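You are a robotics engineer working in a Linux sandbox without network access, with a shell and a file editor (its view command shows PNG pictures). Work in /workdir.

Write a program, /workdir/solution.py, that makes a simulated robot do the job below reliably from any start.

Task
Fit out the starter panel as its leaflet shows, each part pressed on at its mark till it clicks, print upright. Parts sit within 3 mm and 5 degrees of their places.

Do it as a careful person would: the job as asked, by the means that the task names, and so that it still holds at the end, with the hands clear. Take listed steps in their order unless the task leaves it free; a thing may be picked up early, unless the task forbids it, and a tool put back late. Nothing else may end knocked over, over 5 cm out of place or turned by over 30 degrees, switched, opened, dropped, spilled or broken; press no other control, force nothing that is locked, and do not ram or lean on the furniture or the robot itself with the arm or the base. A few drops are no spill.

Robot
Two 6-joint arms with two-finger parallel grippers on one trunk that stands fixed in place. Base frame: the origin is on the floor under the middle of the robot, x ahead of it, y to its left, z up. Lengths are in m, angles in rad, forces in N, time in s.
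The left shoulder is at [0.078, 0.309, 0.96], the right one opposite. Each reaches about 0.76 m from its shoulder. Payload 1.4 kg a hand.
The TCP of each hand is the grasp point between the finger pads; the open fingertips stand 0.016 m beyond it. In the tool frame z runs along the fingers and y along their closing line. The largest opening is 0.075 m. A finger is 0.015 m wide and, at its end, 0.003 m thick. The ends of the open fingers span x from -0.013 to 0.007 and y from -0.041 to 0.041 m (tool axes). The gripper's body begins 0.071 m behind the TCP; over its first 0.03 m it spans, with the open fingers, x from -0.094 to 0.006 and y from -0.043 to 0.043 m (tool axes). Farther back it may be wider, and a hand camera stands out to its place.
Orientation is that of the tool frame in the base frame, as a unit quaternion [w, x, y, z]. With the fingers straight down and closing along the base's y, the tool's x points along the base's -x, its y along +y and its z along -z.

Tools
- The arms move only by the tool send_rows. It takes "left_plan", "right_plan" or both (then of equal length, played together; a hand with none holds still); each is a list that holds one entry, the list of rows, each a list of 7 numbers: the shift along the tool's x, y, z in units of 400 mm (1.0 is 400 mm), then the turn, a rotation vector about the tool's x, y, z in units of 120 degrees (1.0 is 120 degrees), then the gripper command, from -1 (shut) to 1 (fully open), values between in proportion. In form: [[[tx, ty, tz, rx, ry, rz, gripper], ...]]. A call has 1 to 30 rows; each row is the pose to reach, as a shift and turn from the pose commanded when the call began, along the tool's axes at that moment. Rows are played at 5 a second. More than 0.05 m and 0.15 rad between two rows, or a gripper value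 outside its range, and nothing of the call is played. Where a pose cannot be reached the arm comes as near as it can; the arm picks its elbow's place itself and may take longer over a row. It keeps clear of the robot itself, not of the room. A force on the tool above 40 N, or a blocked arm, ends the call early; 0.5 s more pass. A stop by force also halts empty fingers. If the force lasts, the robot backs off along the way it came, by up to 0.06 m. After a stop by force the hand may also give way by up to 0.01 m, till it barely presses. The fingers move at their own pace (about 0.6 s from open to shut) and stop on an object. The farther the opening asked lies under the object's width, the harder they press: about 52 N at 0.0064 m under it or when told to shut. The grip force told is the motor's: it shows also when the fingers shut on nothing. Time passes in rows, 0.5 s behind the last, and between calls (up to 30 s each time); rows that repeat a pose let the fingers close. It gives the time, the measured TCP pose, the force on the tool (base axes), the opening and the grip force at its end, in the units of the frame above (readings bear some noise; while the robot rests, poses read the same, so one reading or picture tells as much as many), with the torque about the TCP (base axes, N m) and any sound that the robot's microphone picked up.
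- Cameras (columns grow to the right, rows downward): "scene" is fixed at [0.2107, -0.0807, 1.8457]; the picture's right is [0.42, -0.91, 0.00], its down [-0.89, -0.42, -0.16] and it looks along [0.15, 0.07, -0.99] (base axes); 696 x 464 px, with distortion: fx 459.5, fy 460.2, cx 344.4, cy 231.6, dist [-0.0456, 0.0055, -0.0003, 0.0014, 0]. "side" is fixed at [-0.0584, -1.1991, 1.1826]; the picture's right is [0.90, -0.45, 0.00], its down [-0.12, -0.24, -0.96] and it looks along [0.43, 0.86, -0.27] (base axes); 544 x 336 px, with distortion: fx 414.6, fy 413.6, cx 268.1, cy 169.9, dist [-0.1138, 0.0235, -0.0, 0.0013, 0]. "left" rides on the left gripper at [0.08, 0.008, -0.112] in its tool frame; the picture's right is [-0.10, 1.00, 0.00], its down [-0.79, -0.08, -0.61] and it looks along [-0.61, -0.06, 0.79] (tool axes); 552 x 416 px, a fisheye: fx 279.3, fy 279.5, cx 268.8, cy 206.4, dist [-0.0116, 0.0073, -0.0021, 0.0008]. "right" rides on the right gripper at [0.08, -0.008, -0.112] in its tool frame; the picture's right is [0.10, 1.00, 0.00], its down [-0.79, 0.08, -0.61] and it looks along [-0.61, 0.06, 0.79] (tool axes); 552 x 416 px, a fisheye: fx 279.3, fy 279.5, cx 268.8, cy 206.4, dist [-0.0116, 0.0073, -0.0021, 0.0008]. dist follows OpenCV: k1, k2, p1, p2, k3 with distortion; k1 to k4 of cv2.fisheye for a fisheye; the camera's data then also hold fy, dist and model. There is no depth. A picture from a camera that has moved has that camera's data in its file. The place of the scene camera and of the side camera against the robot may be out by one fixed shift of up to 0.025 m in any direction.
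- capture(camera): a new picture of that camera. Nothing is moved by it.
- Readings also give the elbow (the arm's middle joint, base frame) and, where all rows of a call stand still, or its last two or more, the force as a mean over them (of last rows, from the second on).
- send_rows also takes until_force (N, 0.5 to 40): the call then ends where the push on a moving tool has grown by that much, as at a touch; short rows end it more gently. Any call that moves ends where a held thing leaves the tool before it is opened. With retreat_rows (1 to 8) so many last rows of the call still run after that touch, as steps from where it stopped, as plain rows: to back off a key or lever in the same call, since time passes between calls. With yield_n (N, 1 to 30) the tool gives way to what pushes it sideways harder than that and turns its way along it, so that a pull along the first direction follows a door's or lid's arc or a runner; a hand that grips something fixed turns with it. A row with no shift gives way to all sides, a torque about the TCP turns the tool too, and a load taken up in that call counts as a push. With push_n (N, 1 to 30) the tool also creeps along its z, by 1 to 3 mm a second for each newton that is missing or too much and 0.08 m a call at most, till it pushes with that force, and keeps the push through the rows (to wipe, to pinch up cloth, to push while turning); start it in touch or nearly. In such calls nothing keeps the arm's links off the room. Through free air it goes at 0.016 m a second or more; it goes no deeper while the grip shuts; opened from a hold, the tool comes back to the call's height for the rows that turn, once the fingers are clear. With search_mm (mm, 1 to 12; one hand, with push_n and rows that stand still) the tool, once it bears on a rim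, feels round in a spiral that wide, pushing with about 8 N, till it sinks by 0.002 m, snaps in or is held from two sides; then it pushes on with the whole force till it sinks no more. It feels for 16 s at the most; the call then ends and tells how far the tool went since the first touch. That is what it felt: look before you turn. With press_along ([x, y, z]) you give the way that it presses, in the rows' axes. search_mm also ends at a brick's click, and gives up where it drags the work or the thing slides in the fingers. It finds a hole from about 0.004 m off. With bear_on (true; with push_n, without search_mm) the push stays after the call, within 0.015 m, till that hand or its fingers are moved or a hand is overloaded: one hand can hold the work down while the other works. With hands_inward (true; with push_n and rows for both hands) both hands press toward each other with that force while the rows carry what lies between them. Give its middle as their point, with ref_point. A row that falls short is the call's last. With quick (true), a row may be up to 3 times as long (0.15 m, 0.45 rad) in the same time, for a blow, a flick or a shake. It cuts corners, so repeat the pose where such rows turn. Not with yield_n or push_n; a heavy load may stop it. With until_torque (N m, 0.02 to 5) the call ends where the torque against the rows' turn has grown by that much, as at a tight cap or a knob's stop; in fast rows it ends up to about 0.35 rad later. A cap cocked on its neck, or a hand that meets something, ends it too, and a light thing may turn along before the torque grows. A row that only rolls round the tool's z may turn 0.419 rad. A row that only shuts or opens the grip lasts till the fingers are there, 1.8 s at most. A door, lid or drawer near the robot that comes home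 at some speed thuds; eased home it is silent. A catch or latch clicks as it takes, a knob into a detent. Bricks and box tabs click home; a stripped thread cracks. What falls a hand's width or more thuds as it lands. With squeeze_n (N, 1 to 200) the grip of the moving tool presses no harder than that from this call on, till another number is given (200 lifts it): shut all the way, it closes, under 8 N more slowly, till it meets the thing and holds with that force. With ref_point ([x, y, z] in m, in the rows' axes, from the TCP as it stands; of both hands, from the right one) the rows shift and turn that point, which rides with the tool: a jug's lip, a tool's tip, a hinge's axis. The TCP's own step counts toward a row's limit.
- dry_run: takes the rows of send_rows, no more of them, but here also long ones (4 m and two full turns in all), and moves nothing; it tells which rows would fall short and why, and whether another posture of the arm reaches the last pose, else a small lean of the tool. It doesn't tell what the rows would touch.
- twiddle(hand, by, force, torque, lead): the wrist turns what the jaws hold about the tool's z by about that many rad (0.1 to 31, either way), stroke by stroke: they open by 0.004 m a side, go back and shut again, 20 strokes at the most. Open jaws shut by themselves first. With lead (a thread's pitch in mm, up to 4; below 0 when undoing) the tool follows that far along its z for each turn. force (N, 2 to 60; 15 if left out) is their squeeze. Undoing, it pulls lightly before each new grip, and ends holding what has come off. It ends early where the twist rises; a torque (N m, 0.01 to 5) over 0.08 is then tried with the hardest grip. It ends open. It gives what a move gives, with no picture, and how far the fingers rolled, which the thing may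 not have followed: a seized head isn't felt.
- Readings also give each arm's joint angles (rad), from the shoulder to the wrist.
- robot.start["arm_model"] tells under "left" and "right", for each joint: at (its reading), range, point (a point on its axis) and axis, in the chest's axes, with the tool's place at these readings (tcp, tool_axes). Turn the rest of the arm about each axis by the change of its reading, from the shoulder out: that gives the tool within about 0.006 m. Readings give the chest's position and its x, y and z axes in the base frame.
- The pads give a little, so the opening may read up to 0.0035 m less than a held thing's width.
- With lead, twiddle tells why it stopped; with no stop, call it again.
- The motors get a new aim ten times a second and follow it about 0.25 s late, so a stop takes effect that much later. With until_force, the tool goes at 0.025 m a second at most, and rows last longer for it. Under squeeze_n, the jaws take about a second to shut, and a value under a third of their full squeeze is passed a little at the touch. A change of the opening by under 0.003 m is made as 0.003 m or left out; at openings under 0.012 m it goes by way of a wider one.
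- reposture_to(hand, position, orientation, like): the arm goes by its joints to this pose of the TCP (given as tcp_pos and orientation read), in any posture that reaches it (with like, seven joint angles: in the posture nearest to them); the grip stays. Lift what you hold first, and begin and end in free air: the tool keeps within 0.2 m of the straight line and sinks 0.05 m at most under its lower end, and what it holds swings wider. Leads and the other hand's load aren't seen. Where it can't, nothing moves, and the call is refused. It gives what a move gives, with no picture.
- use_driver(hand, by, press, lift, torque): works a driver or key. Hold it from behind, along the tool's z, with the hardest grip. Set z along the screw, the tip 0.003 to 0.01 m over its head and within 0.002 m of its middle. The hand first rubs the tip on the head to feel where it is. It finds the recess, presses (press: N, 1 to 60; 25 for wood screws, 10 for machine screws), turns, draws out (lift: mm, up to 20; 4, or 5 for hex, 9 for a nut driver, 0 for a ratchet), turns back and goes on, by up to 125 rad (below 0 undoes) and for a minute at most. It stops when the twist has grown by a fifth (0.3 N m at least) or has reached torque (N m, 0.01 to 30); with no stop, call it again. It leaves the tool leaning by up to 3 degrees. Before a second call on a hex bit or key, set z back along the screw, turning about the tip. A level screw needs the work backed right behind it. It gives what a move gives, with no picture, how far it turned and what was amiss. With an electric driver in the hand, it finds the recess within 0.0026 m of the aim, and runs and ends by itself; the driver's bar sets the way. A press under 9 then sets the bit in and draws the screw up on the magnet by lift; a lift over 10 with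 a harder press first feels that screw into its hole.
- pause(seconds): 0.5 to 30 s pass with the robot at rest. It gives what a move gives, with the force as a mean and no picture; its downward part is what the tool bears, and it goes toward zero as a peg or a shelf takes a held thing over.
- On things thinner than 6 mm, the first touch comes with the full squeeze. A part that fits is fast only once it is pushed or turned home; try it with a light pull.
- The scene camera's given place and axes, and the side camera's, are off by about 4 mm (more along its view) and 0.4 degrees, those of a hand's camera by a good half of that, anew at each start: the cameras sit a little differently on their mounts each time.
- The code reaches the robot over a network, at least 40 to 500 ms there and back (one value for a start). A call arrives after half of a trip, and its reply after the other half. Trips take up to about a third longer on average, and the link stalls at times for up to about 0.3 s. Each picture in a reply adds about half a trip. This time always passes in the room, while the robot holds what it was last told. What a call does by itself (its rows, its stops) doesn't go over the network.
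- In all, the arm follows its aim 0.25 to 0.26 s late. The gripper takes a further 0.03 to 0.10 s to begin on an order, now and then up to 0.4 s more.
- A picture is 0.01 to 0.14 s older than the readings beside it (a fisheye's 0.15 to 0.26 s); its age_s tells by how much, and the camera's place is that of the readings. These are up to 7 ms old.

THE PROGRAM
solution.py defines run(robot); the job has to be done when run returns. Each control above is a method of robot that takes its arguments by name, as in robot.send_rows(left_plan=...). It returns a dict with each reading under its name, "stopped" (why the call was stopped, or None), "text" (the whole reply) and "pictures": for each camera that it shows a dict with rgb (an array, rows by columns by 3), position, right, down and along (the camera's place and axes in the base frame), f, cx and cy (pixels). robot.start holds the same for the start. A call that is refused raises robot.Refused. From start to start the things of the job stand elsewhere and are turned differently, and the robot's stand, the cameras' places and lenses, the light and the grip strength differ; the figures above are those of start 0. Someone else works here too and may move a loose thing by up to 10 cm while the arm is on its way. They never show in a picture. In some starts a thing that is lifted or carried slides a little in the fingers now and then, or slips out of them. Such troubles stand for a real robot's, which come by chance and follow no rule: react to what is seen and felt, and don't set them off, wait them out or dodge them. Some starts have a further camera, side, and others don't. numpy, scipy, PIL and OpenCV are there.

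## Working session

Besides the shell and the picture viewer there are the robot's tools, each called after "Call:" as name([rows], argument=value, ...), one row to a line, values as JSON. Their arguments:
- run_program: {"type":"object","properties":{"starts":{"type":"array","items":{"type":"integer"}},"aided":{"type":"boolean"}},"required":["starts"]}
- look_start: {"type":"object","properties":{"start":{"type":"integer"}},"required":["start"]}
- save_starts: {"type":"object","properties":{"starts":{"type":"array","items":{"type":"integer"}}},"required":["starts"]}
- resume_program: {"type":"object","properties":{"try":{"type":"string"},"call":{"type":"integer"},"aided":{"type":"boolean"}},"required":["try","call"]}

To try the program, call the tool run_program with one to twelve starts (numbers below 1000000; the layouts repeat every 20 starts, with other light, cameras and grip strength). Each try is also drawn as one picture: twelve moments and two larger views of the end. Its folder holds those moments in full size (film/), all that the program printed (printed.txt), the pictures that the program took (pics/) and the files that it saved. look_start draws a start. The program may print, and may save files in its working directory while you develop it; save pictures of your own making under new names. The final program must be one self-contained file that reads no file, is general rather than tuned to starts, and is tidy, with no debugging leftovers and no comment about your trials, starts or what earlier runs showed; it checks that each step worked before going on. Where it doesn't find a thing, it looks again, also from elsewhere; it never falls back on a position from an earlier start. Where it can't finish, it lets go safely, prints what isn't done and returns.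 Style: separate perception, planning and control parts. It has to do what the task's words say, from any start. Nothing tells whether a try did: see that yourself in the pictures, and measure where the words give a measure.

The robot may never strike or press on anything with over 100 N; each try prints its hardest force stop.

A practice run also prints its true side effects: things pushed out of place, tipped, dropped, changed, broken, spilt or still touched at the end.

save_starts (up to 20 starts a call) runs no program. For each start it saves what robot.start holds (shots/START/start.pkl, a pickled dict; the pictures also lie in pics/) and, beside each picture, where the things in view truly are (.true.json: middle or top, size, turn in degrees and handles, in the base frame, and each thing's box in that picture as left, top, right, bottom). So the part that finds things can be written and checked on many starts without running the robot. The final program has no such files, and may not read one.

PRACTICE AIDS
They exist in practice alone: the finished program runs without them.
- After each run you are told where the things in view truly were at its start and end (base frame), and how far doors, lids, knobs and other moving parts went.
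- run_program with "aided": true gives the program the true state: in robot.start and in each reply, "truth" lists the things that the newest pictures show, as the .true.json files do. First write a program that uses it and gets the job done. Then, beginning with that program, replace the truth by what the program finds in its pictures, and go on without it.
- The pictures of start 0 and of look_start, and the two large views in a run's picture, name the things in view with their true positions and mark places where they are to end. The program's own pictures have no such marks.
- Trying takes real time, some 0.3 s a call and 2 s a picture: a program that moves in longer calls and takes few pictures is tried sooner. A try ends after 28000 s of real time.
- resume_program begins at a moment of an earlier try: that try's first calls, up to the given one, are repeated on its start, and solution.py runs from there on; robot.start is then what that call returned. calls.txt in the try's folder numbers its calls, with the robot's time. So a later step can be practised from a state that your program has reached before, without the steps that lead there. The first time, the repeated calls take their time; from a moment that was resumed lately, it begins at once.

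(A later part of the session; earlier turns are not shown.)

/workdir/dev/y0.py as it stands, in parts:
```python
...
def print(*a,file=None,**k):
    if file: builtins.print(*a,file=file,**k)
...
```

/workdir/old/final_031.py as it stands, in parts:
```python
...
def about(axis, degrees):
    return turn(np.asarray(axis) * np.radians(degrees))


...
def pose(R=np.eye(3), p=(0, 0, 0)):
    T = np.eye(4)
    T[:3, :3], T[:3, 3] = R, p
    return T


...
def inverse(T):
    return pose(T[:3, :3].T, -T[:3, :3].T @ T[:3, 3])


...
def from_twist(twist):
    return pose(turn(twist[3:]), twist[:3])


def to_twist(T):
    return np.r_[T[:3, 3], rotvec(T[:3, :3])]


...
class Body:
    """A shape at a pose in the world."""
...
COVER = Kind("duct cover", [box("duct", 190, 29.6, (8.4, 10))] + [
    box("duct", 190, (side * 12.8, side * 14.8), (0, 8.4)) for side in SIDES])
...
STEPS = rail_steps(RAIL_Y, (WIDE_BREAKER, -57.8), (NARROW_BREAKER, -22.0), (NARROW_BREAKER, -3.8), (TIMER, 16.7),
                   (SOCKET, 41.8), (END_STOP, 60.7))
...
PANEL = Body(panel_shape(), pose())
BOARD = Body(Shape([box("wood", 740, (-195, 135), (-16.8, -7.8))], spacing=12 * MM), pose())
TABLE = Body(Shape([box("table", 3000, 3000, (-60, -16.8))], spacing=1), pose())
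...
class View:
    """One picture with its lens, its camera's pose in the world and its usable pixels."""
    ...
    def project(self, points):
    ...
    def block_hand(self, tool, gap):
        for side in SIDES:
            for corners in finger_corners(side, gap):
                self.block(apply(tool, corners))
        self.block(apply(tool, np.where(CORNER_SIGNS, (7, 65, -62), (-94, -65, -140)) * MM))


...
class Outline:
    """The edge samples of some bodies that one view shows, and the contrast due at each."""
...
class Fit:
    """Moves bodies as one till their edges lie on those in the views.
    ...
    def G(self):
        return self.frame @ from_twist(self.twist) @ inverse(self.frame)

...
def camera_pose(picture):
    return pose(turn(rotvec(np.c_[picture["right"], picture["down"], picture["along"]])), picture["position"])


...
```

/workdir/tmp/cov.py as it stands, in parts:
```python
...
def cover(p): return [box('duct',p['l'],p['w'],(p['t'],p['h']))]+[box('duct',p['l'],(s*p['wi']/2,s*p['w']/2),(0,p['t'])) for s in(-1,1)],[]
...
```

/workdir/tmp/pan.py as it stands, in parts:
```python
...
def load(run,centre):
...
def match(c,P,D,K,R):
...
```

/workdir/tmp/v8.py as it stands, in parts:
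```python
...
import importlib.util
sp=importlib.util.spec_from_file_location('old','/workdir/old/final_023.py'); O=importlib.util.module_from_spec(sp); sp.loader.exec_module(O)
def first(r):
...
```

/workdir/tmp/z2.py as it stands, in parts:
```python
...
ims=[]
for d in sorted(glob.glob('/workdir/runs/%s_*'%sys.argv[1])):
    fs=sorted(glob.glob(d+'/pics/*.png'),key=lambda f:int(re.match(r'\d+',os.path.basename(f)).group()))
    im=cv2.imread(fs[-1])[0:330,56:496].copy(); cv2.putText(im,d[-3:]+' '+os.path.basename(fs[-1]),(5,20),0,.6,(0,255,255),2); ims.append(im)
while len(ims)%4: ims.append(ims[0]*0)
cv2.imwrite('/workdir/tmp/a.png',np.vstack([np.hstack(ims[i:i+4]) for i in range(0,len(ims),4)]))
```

```bash
cd /workdir && cat src/e_vision.py; grep -h "SEATED duct" runs/030*/out.txt
```

```text
# =============================================================================
# Perception: pictures, and fitting the models' edges to them
# =============================================================================

class View:
    """One picture with its lens, its camera's pose in the world and its usable pixels."""

    def __init__(self, picture, T):
        self.rgb = np.asarray(picture["rgb"], np.float32)
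        self.T = T
        self.fisheye = picture.get("model") == "fisheye"
        self.focal = np.array([picture["f"], picture.get("fy", picture["f"])])
        self.centre = np.array([picture["cx"], picture["cy"]])
        self.dist = np.array(picture.get("dist", np.zeros(5)), float)
        self.usable = np.zeros(self.rgb.shape[:2], np.uint8)
        self.usable[2:-2, 2:-2] = 1
        if self.fisheye:
            rows, columns = np.indices(self.usable.shape)
            self.usable[np.hypot(columns - self.centre[0], rows - self.centre[1]) > 0.97 * self.focal[0]] = 0

    @property
    def eye(self):
        return self.T[:3, 3]

    def project(self, points):
        x, y, z = np.moveaxis((points - self.eye) @ self.T[:3, :3], -1, 0)
        k = self.dist
        if self.fisheye:
            r = np.hypot(x, y) + 1e-12
            t = np.minimum(np.arctan2(r, z), 1.6)
            s = t * t
            scale = t * (1 + s * (k[0] + s * (k[1] + s * (k[2] + s * k[3])))) / r
            u, v = x * scale, y * scale
        else:
            z = np.maximum(z, 0.5 * np.hypot(x, y) + 1e-9)
            x, y = x / z, y / z
            s = x * x + y * y
            scale = 1 + s * (k[0] + s * (k[1] + s * k[4]))
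            u = x * scale + 2 * k[2] * x * y + k[3] * (s + 2 * x * x)
            v = y * scale + k[2] * (s + 2 * y * y) + 2 * k[3] * x * y
        return np.stack([u, v], -1) * self.focal + self.centre

    def rays(self, pixels):
        K = np.array([[self.focal[0], 0, self.centre[0]], [0, self.focal[1], self.centre[1]], [0, 0, 1]])
        undistort = cv2.fisheye.undistortPoints if self.fisheye else cv2.undistortPoints
        flat = undistort(np.array(pixels, float).reshape(-1, 1, 2), K, self.dist)[:, 0]
        return unit(np.c_[flat, np.ones(len(flat))]) @ self.T[:3, :3].T

    def sees(self, points):
        return lookup(self.usable, self.project(points)) > 0

    def block(self, corners, margin=2):
        """Rule out the pixels that a convex solid with these corners covers."""
        share = np.linspace(0, 1, 7)[:, None, None, None]
        pixels = self.project((corners[:, None] * share + corners[None] * (1 - share)).reshape(-1, 3))
        hull = cv2.convexHull(pixels.round().astype(np.int32))
        cv2.fillConvexPoly(self.usable, hull, 0)
        cv2.polylines(self.usable, [hull], True, 0, 2 * margin)

    def block_hand(self, tool, gap):
        for side in SIDES:
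            for corners in finger_corners(side, gap):
                self.block(apply(tool, corners))
        self.block(apply(tool, np.where(CORNER_SIGNS, (7, 65, -62), (-94, -65, -140)) * MM))


def lookup(image, pixels):
    """Nearest-pixel values; places beyond the picture read its border."""
    columns = np.clip(pixels[..., 0] + 0.5, 0, image.shape[1] - 1).astype(int)
    rows = np.clip(pixels[..., 1] + 0.5, 0, image.shape[0] - 1).astype(int)
    return image[rows, columns]


class Outline:
    """The edge samples of some bodies that one view shows, and the contrast due at each."""

    STEP = 0.5

    def __init__(self, view, bodies, others):
        self.view = view
        points = np.vstack([apply(b.T, b.shape.edge_points) for b in bodies])
        tangents = np.vstack([b.shape.edge_tangents @ b.T[:3, :3].T for b in bodies])
        printed = np.concatenate([b.shape.edge_printed for b in bodies])
        everything = list(bodies) + list(others)
        reach = np.linalg.norm(points - view.eye, axis=1)
        rays = (points - view.eye) / reach[:, None]
        across = np.cross(rays, tangents)
        length = np.linalg.norm(across, axis=1)
        keep = np.flatnonzero(view.sees(points) & (length > 0.25))
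        keep = keep[cast(everything, view.eye, rays[keep], True)[0] > reach[keep] - 1.2 * MM]
        self.points, self.tangents, self.printed = points[keep], tangents[keep], printed[keep]
        aside = unit(across[keep]) * 1.3 / view.focal[0]
        (_, before, _), (_, after, _) = (cast(everything, view.eye, unit(rays[keep] + s * aside)) for s in (-1, 1))
        known = (np.minimum(before, after) >= 0) & (np.maximum(before, after) != PAINT["unknown"])
        contrast = np.log((PAINT_RGB[after] + 15) / (PAINT_RGB[before] + 15)) * known[:, None]
        brightness = contrast.mean(1)
        hue = contrast - brightness[:, None]
        self.brighter = np.sign(brightness) * (np.abs(brightness) > 0.75)
        self.hue = unit(hue) * (np.linalg.norm(hue, axis=1, keepdims=True) > 0.2)
        self.weight = length[keep] * np.where((before != after) | self.printed, 1.0, 0.5)

    def measure(self, G, frame, reach):
        """With the bodies moved by G: how each sample shifts across its edge (pixels) for a twist
        about `frame`, and the edge strength (0 to 1) in steps across it, up to `reach` pixels."""
        view = self.view
        points, tangents = apply(G, self.points), self.tangents @ G[:3, :3].T
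        across = unit(np.cross(points - view.eye, tangents))
        pixels, ahead, beside = view.project(np.array([points, points + 1e-4 * tangents, points + 1e-4 * across]))
        along = unit(ahead - pixels)
        normal = along[:, ::-1] * (1, -1)
        gain = ((beside - pixels) * normal).sum(1, keepdims=True) / 1e-4
        normal = normal * np.sign(gain)
        push = (np.abs(gain) * across) @ frame[:3, :3]
        jacobian = np.c_[push, np.cross(apply(inverse(frame), points), push)]

        offsets = np.arange(-reach - 3, reach + 3.01, self.STEP)
        grid = pixels[:, None] + normal[:, None] * offsets[:, None]
        profile = sum(cv2.remap(view.rgb, (grid + k * along[:, None]).astype(np.float32), None, cv2.INTER_LINEAR)
                      for k in (-1.2, 0, 1.2)) / 3
        taps = np.arange(-4, 5)
        kernel = taps * np.exp(-taps ** 2 / 5.0)
        slope = cv2.filter2D(profile, -1, (kernel / (kernel @ taps) / self.STEP)[None])
        slope /= cv2.blur(profile, (25, 1), borderType=cv2.BORDER_REPLICATE) + 15
        brightness = slope.mean(2)
        wrong_way = brightness * self.brighter[:, None] < 0
        strength = np.abs(brightness) * np.where(wrong_way, 0.15, 1.0)
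        hue_change = np.einsum("nkc,nc->nk", slope, self.hue)
        strength = np.maximum(strength * np.where(self.hue.any(1), 0.5, 1.0)[:, None] + 1.2 * hue_change, 0)
        if self.printed.any():
            level = cv2.GaussianBlur(profile[self.printed].mean(2), (5, 1), 1.0) + 15
            rims = np.roll(level, 4, 1), np.roll(level, -4, 1)
            strength[self.printed] = np.maximum((rims[0] + rims[1] - np.abs(rims[0] - rims[1]) / 2) / 2 / level - 1, 0)
        strength = strength * lookup(view.usable, grid)
        return jacobian, (strength / (strength + 0.06))[:, 6:-6]

    @classmethod
    def peaks(cls, strength, spread):
        """Offset and height of the most likely edge along each profile."""
        offsets = (np.arange(strength.shape[1]) - strength.shape[1] // 2)[1:-1] * cls.STEP
        left, middle, right = strength[:, :-2], strength[:, 1:-1], strength[:, 2:]
        crest = (middle >= left) & (middle > right)
        best = (middle ** 2 * crest * np.exp(-0.5 * (offsets / spread) ** 2)).argmax(1)
        left, middle, right, crest = (a[np.arange(len(best)), best] for a in (left, middle, right, crest))
        fraction = np.clip(0.5 * (left - right) / (left - 2 * middle + right - 1e-9), -1, 1)
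        return offsets[best] + cls.STEP * fraction, middle * crest


class Fit:
    """Moves bodies as one till their edges lie on those in the views.

    `doubt` is how far they may be out, as the deviations or the covariance of a twist about `frame`.
    Afterwards G is the motion in the world, `match` the share of the edges that were found and
    `information` what the edges tell about the twist."""

    def __init__(self, views, bodies, others, frame, doubt):
        self.frame = frame
        self.root = np.diag(doubt) if np.ndim(doubt) == 1 else np.linalg.cholesky(doubt)
        self.prior = np.linalg.inv(self.root @ self.root.T)
        self.twist, self.information = np.zeros(6), np.zeros((6, 6))
        self.match, self.weight = 0.0, np.zeros(0)
        for searching in (True, False):
            moved = [Body(b.shape, self.G @ b.T) for b in bodies]
            self.traced_at = self.G
            self.outlines = [o for o in (Outline(v, moved, others) for v in views) if len(o.points) > 5]
            if not self.outlines:
                return
            self.weight = np.concatenate([o.weight for o in self.outlines])
            if searching:
                self._search()
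            for spread in (3.0, 2.0) if searching else (1.5, 1.0):
                self._refine(spread)

    @property
    def G(self):
        return self.frame @ from_twist(self.twist) @ inverse(self.frame)

    @property
    def covariance(self):
        return np.linalg.inv(self.information + self.prior)

    def _measure(self, reach):
        results = [o.measure(self.G @ inverse(self.traced_at), self.frame, reach) for o in self.outlines]
        return np.vstack([r[0] for r in results]), np.vstack([r[1] for r in results])

    def _search(self):
        """Random search over the whole range of doubt, so that nearby wrong edges don't trap the fit."""
        doubt = np.percentile(np.linalg.norm(self._measure(1)[0] @ self.root, axis=1), 80)
        if doubt < 1:
            return
        reach = int(min(2.5 * doubt + 2, 36))
        jacobian, strength = self._measure(reach)
        pick = slice(None, None, len(jacobian) // 300 + 1)
        jacobian, strength, weight = jacobian[pick] @ self.root, strength[pick], self.weight[pick]
        random = np.random.default_rng(0)
        best = np.zeros((1, 6))
        for scale in (1.0, 0.5, 0.25, 0.12):
            blur = max(0.6, 0.3 * scale * min(doubt, 12)) / Outline.STEP
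            soft = cv2.dilate(strength.astype(np.float32) ** 2, np.ones((1, 2 * int(blur / 2) + 1)))
            soft = cv2.GaussianBlur(soft, (6 * int(blur) + 1, 1), blur)
            soft[:, [0, -1]] = 0
            trials = np.vstack([best, best[random.integers(len(best), size=500)] + scale * random.normal(size=(500, 6))])
            index = np.clip((trials @ jacobian.T + reach) / Outline.STEP + 0.5, 0, soft.shape[1] - 1).astype(int)
            score = soft[np.arange(len(soft)), index] @ weight / weight.sum() - 0.003 * (trials ** 2).sum(1)
            best = trials[np.argsort(-score)[:10]]
        self.twist = self.root @ best[0]

    def _refine(self, spread):
        jacobian, strength = self._measure(int(2 * spread + 1))
        offsets, height = Outline.peaks(strength, spread)
        trust = self.weight * np.clip((height - 0.12) / 0.3, 0, 1)
        noise = 0.4 ** 2 * max(3.0, trust.sum() / 60)
        step = np.zeros(6)
        for _ in range(4):
            weight = trust / (1 + ((offsets - jacobian @ step) / (0.6 * spread)) ** 2) ** 2 / noise
            self.information = jacobian.T @ (weight[:, None] * jacobian)
            step = self.covariance @ (jacobian.T @ (weight * offsets) - self.prior @ self.twist)
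        self.twist = to_twist(from_twist(step) @ from_twist(self.twist))
        self.match = trust @ np.exp(-0.5 * ((offsets - jacobian @ step) / 0.7) ** 2) / self.weight.sum()
   SEATED duct cover [-0.1  0.  -0.5  1.   7.6  2.2]
   SEATED duct cover [-0.6  0.1 -0.2  1.4 -8.3  3.7]
   SEATED duct cover [   -0.7     0.2    -0.3    14.5     2.2 -3138.5]
   SEATED duct cover [-0.3  0.1 -0.1  0.7 -4.6  2.2]
   SEATED duct cover [   -0.2     0.2    -0.1     7.1     1.1 -3138.8]
   SEATED duct cover [   -0.2     0.3    -0.3     5.9     0.6 -3136.6]
   SEATED duct cover [-0.1  0.2 -0.1 -0.3 -1.8  1.8]
   SEATED duct cover [-0.6  0.2 -0.2  0.7 -8.   1.9]
   SEATED duct cover [-0.2  0.1  0.2  0.7 -1.1 -1.5]
   SEATED duct cover [   -0.5     0.1    -0.2     7.8     1.  -3140.2]
   SEATED duct cover [  -0.2    0.    -0.6   13.2   -3.5 3141. ]
```

```bash
cd /workdir && cat > tmp/z3.py <<'E'
import glob,sys,cv2,numpy as np,re,os,json
sys.path.insert(0,'/workdir/old'); import final_031 as S
from final_031 import *
O={0:(.4935,-.05),2:(.3935,-.05),4:(.3935,0),5:(.4435,.05),7:(.3935,.1),9:(.3935,0),11:(.3935,0),13:(.4435,-.05),14:(.3935,.05),16:(.4935,0),17:(.3935,.05),19:(.3935,-.05)}
O.update(eval(sys.argv[2]) if len(sys.argv)>2 else {})
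ims=[]
for d in sorted(glob.glob('/workdir/runs/%s_*'%sys.argv[1])):
    fs=sorted(glob.glob(d+'/pics/*.png'),key=lambda f:int(re.match(r'\d+',os.path.basename(f)).group()))
    f=fs[-1]; pic=json.load(open(f[:-4]+'.json')); bgr=cv2.imread(f); pic['rgb']=bgr[:,:,::-1]
    stand=inverse(pose(about(Z,-90),(*O[int(d[-3:])%20],.7368)))
    T=stand@camera_pose(pic); v=View(pic,T)
    hand='left' if 'left' in f else 'right'; s=1 if hand=='left' else -1
    mount=pose(np.array([[-.1*s,1,0],[-.79,-.08*s,-.61],[-.61,-.06*s,.79]]).T,(.08,.008*s,-.112))
    v.block_hand(T@inverse(mount),.046)
    parts=[Body(st.kind.shape,st.seat) for st in STEPS[:-1]]; cover=Body(COVER.shape,STEPS[-1].seat)
    best=None; rng=np.random.default_rng(0)
    for k in range(8):
        v.T=T@from_twist(rng.normal(size=6)*np.array([.006]*3+[.035]*3)*(k>0))
        for dd in ([.008]*3+[.04]*3,[.002]*3+[.01]*3):
            fit=Fit([v],[PANEL]+parts,[cover,BOARD,TABLE],v.T,np.array(dd)); v.T=inverse(fit.G)@v.T
        if best is None or fit.match>best[0]: best=(fit.match,v.T)
        if best[0]>.62: break
    v.T=best[1]
    fit=Fit([v],[cover],[PANEL,BOARD,TABLE]+parts,cover.T,np.array([.004,.003,.002,.03,.02,.04]))
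    tw=to_twist(inverse(cover.T)@fit.G@cover.T)
    print(d[-3:],'panel match %.2f cover match %.2f'%(best[0],fit.match),'mm',(tw[:3]*1000).round(1),'deg',np.degrees(tw[3:]).round(1),flush=True)
    big=cv2.resize(bgr,None,fx=2,fy=2,interpolation=cv2.INTER_CUBIC)
    for p in v.project(Outline(v,[cover],parts).points): cv2.circle(big,(int(2*p[0]+1),int(2*p[1]+1)),1,(0,0,255),-1)
    im=big[0:540,380:720].copy(); cv2.putText(im,d[-3:],(5,20),0,.6,(0,255,255),2); ims.append(im)
while len(ims)%6: ims.append(ims[0]*0)
cv2.imwrite('/workdir/tmp/a.png',np.vstack([np.hstack(ims[i:i+6]) for i in range(0,len(ims),6)]))
E
time python tmp/z3.py 031
```

```text
400 panel match 0.59 cover match 0.84 mm [-0.4 -0.3 -1. ] deg [-0.3  0.3 -0.1]
402 panel match 0.64 cover match 0.89 mm [-0.2 -0.2 -1.7] deg [ 0.2 -1.   0.1]
404 panel match 0.56 cover match 0.93 mm [ 0.1 -0.3 -1.8] deg [ 0. -1.  0.]
405 panel match 0.64 cover match 0.89 mm [ 0.5 -0.1 -1. ] deg [ 0.  -0.4 -0.2]
407 panel match 0.69 cover match 0.88 mm [-0.4 -0.3 -0.1] deg [ 0.2 -0.4 -0.1]
409 panel match 0.64 cover match 0.87 mm [-0.9 -0.1 -0.9] deg [ 0.2 -1.1  0. ]
411 panel match 0.67 cover match 0.92 mm [-0.8 -0.  -0.1] deg [ 0.2 -0.5  0.2]
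413 panel match 0.66 cover match 0.86 mm [-0.9 -0.2 -1.6] deg [ 0.1  0.7 -0.1]
414 panel match 0.68 cover match 0.93 mm [-0.8 -0.1 -0.7] deg [-0.  -0.8  0.2]
416 panel match 0.72 cover match 0.88 mm [-0.9 -0.   0.2] deg [ 0.2 -0.2  0. ]
417 panel match 0.65 cover match 0.92 mm [-0.5 -0.2 -1. ] deg [ 0.2 -1.  -0. ]
419 panel match 0.60 cover match 0.86 mm [ 0.7 -0.1 -1.2] deg [ 0.1 -0.5 -0.2]
real	0m5.802s
user	0m10.902s
sys	0m0.219s
```

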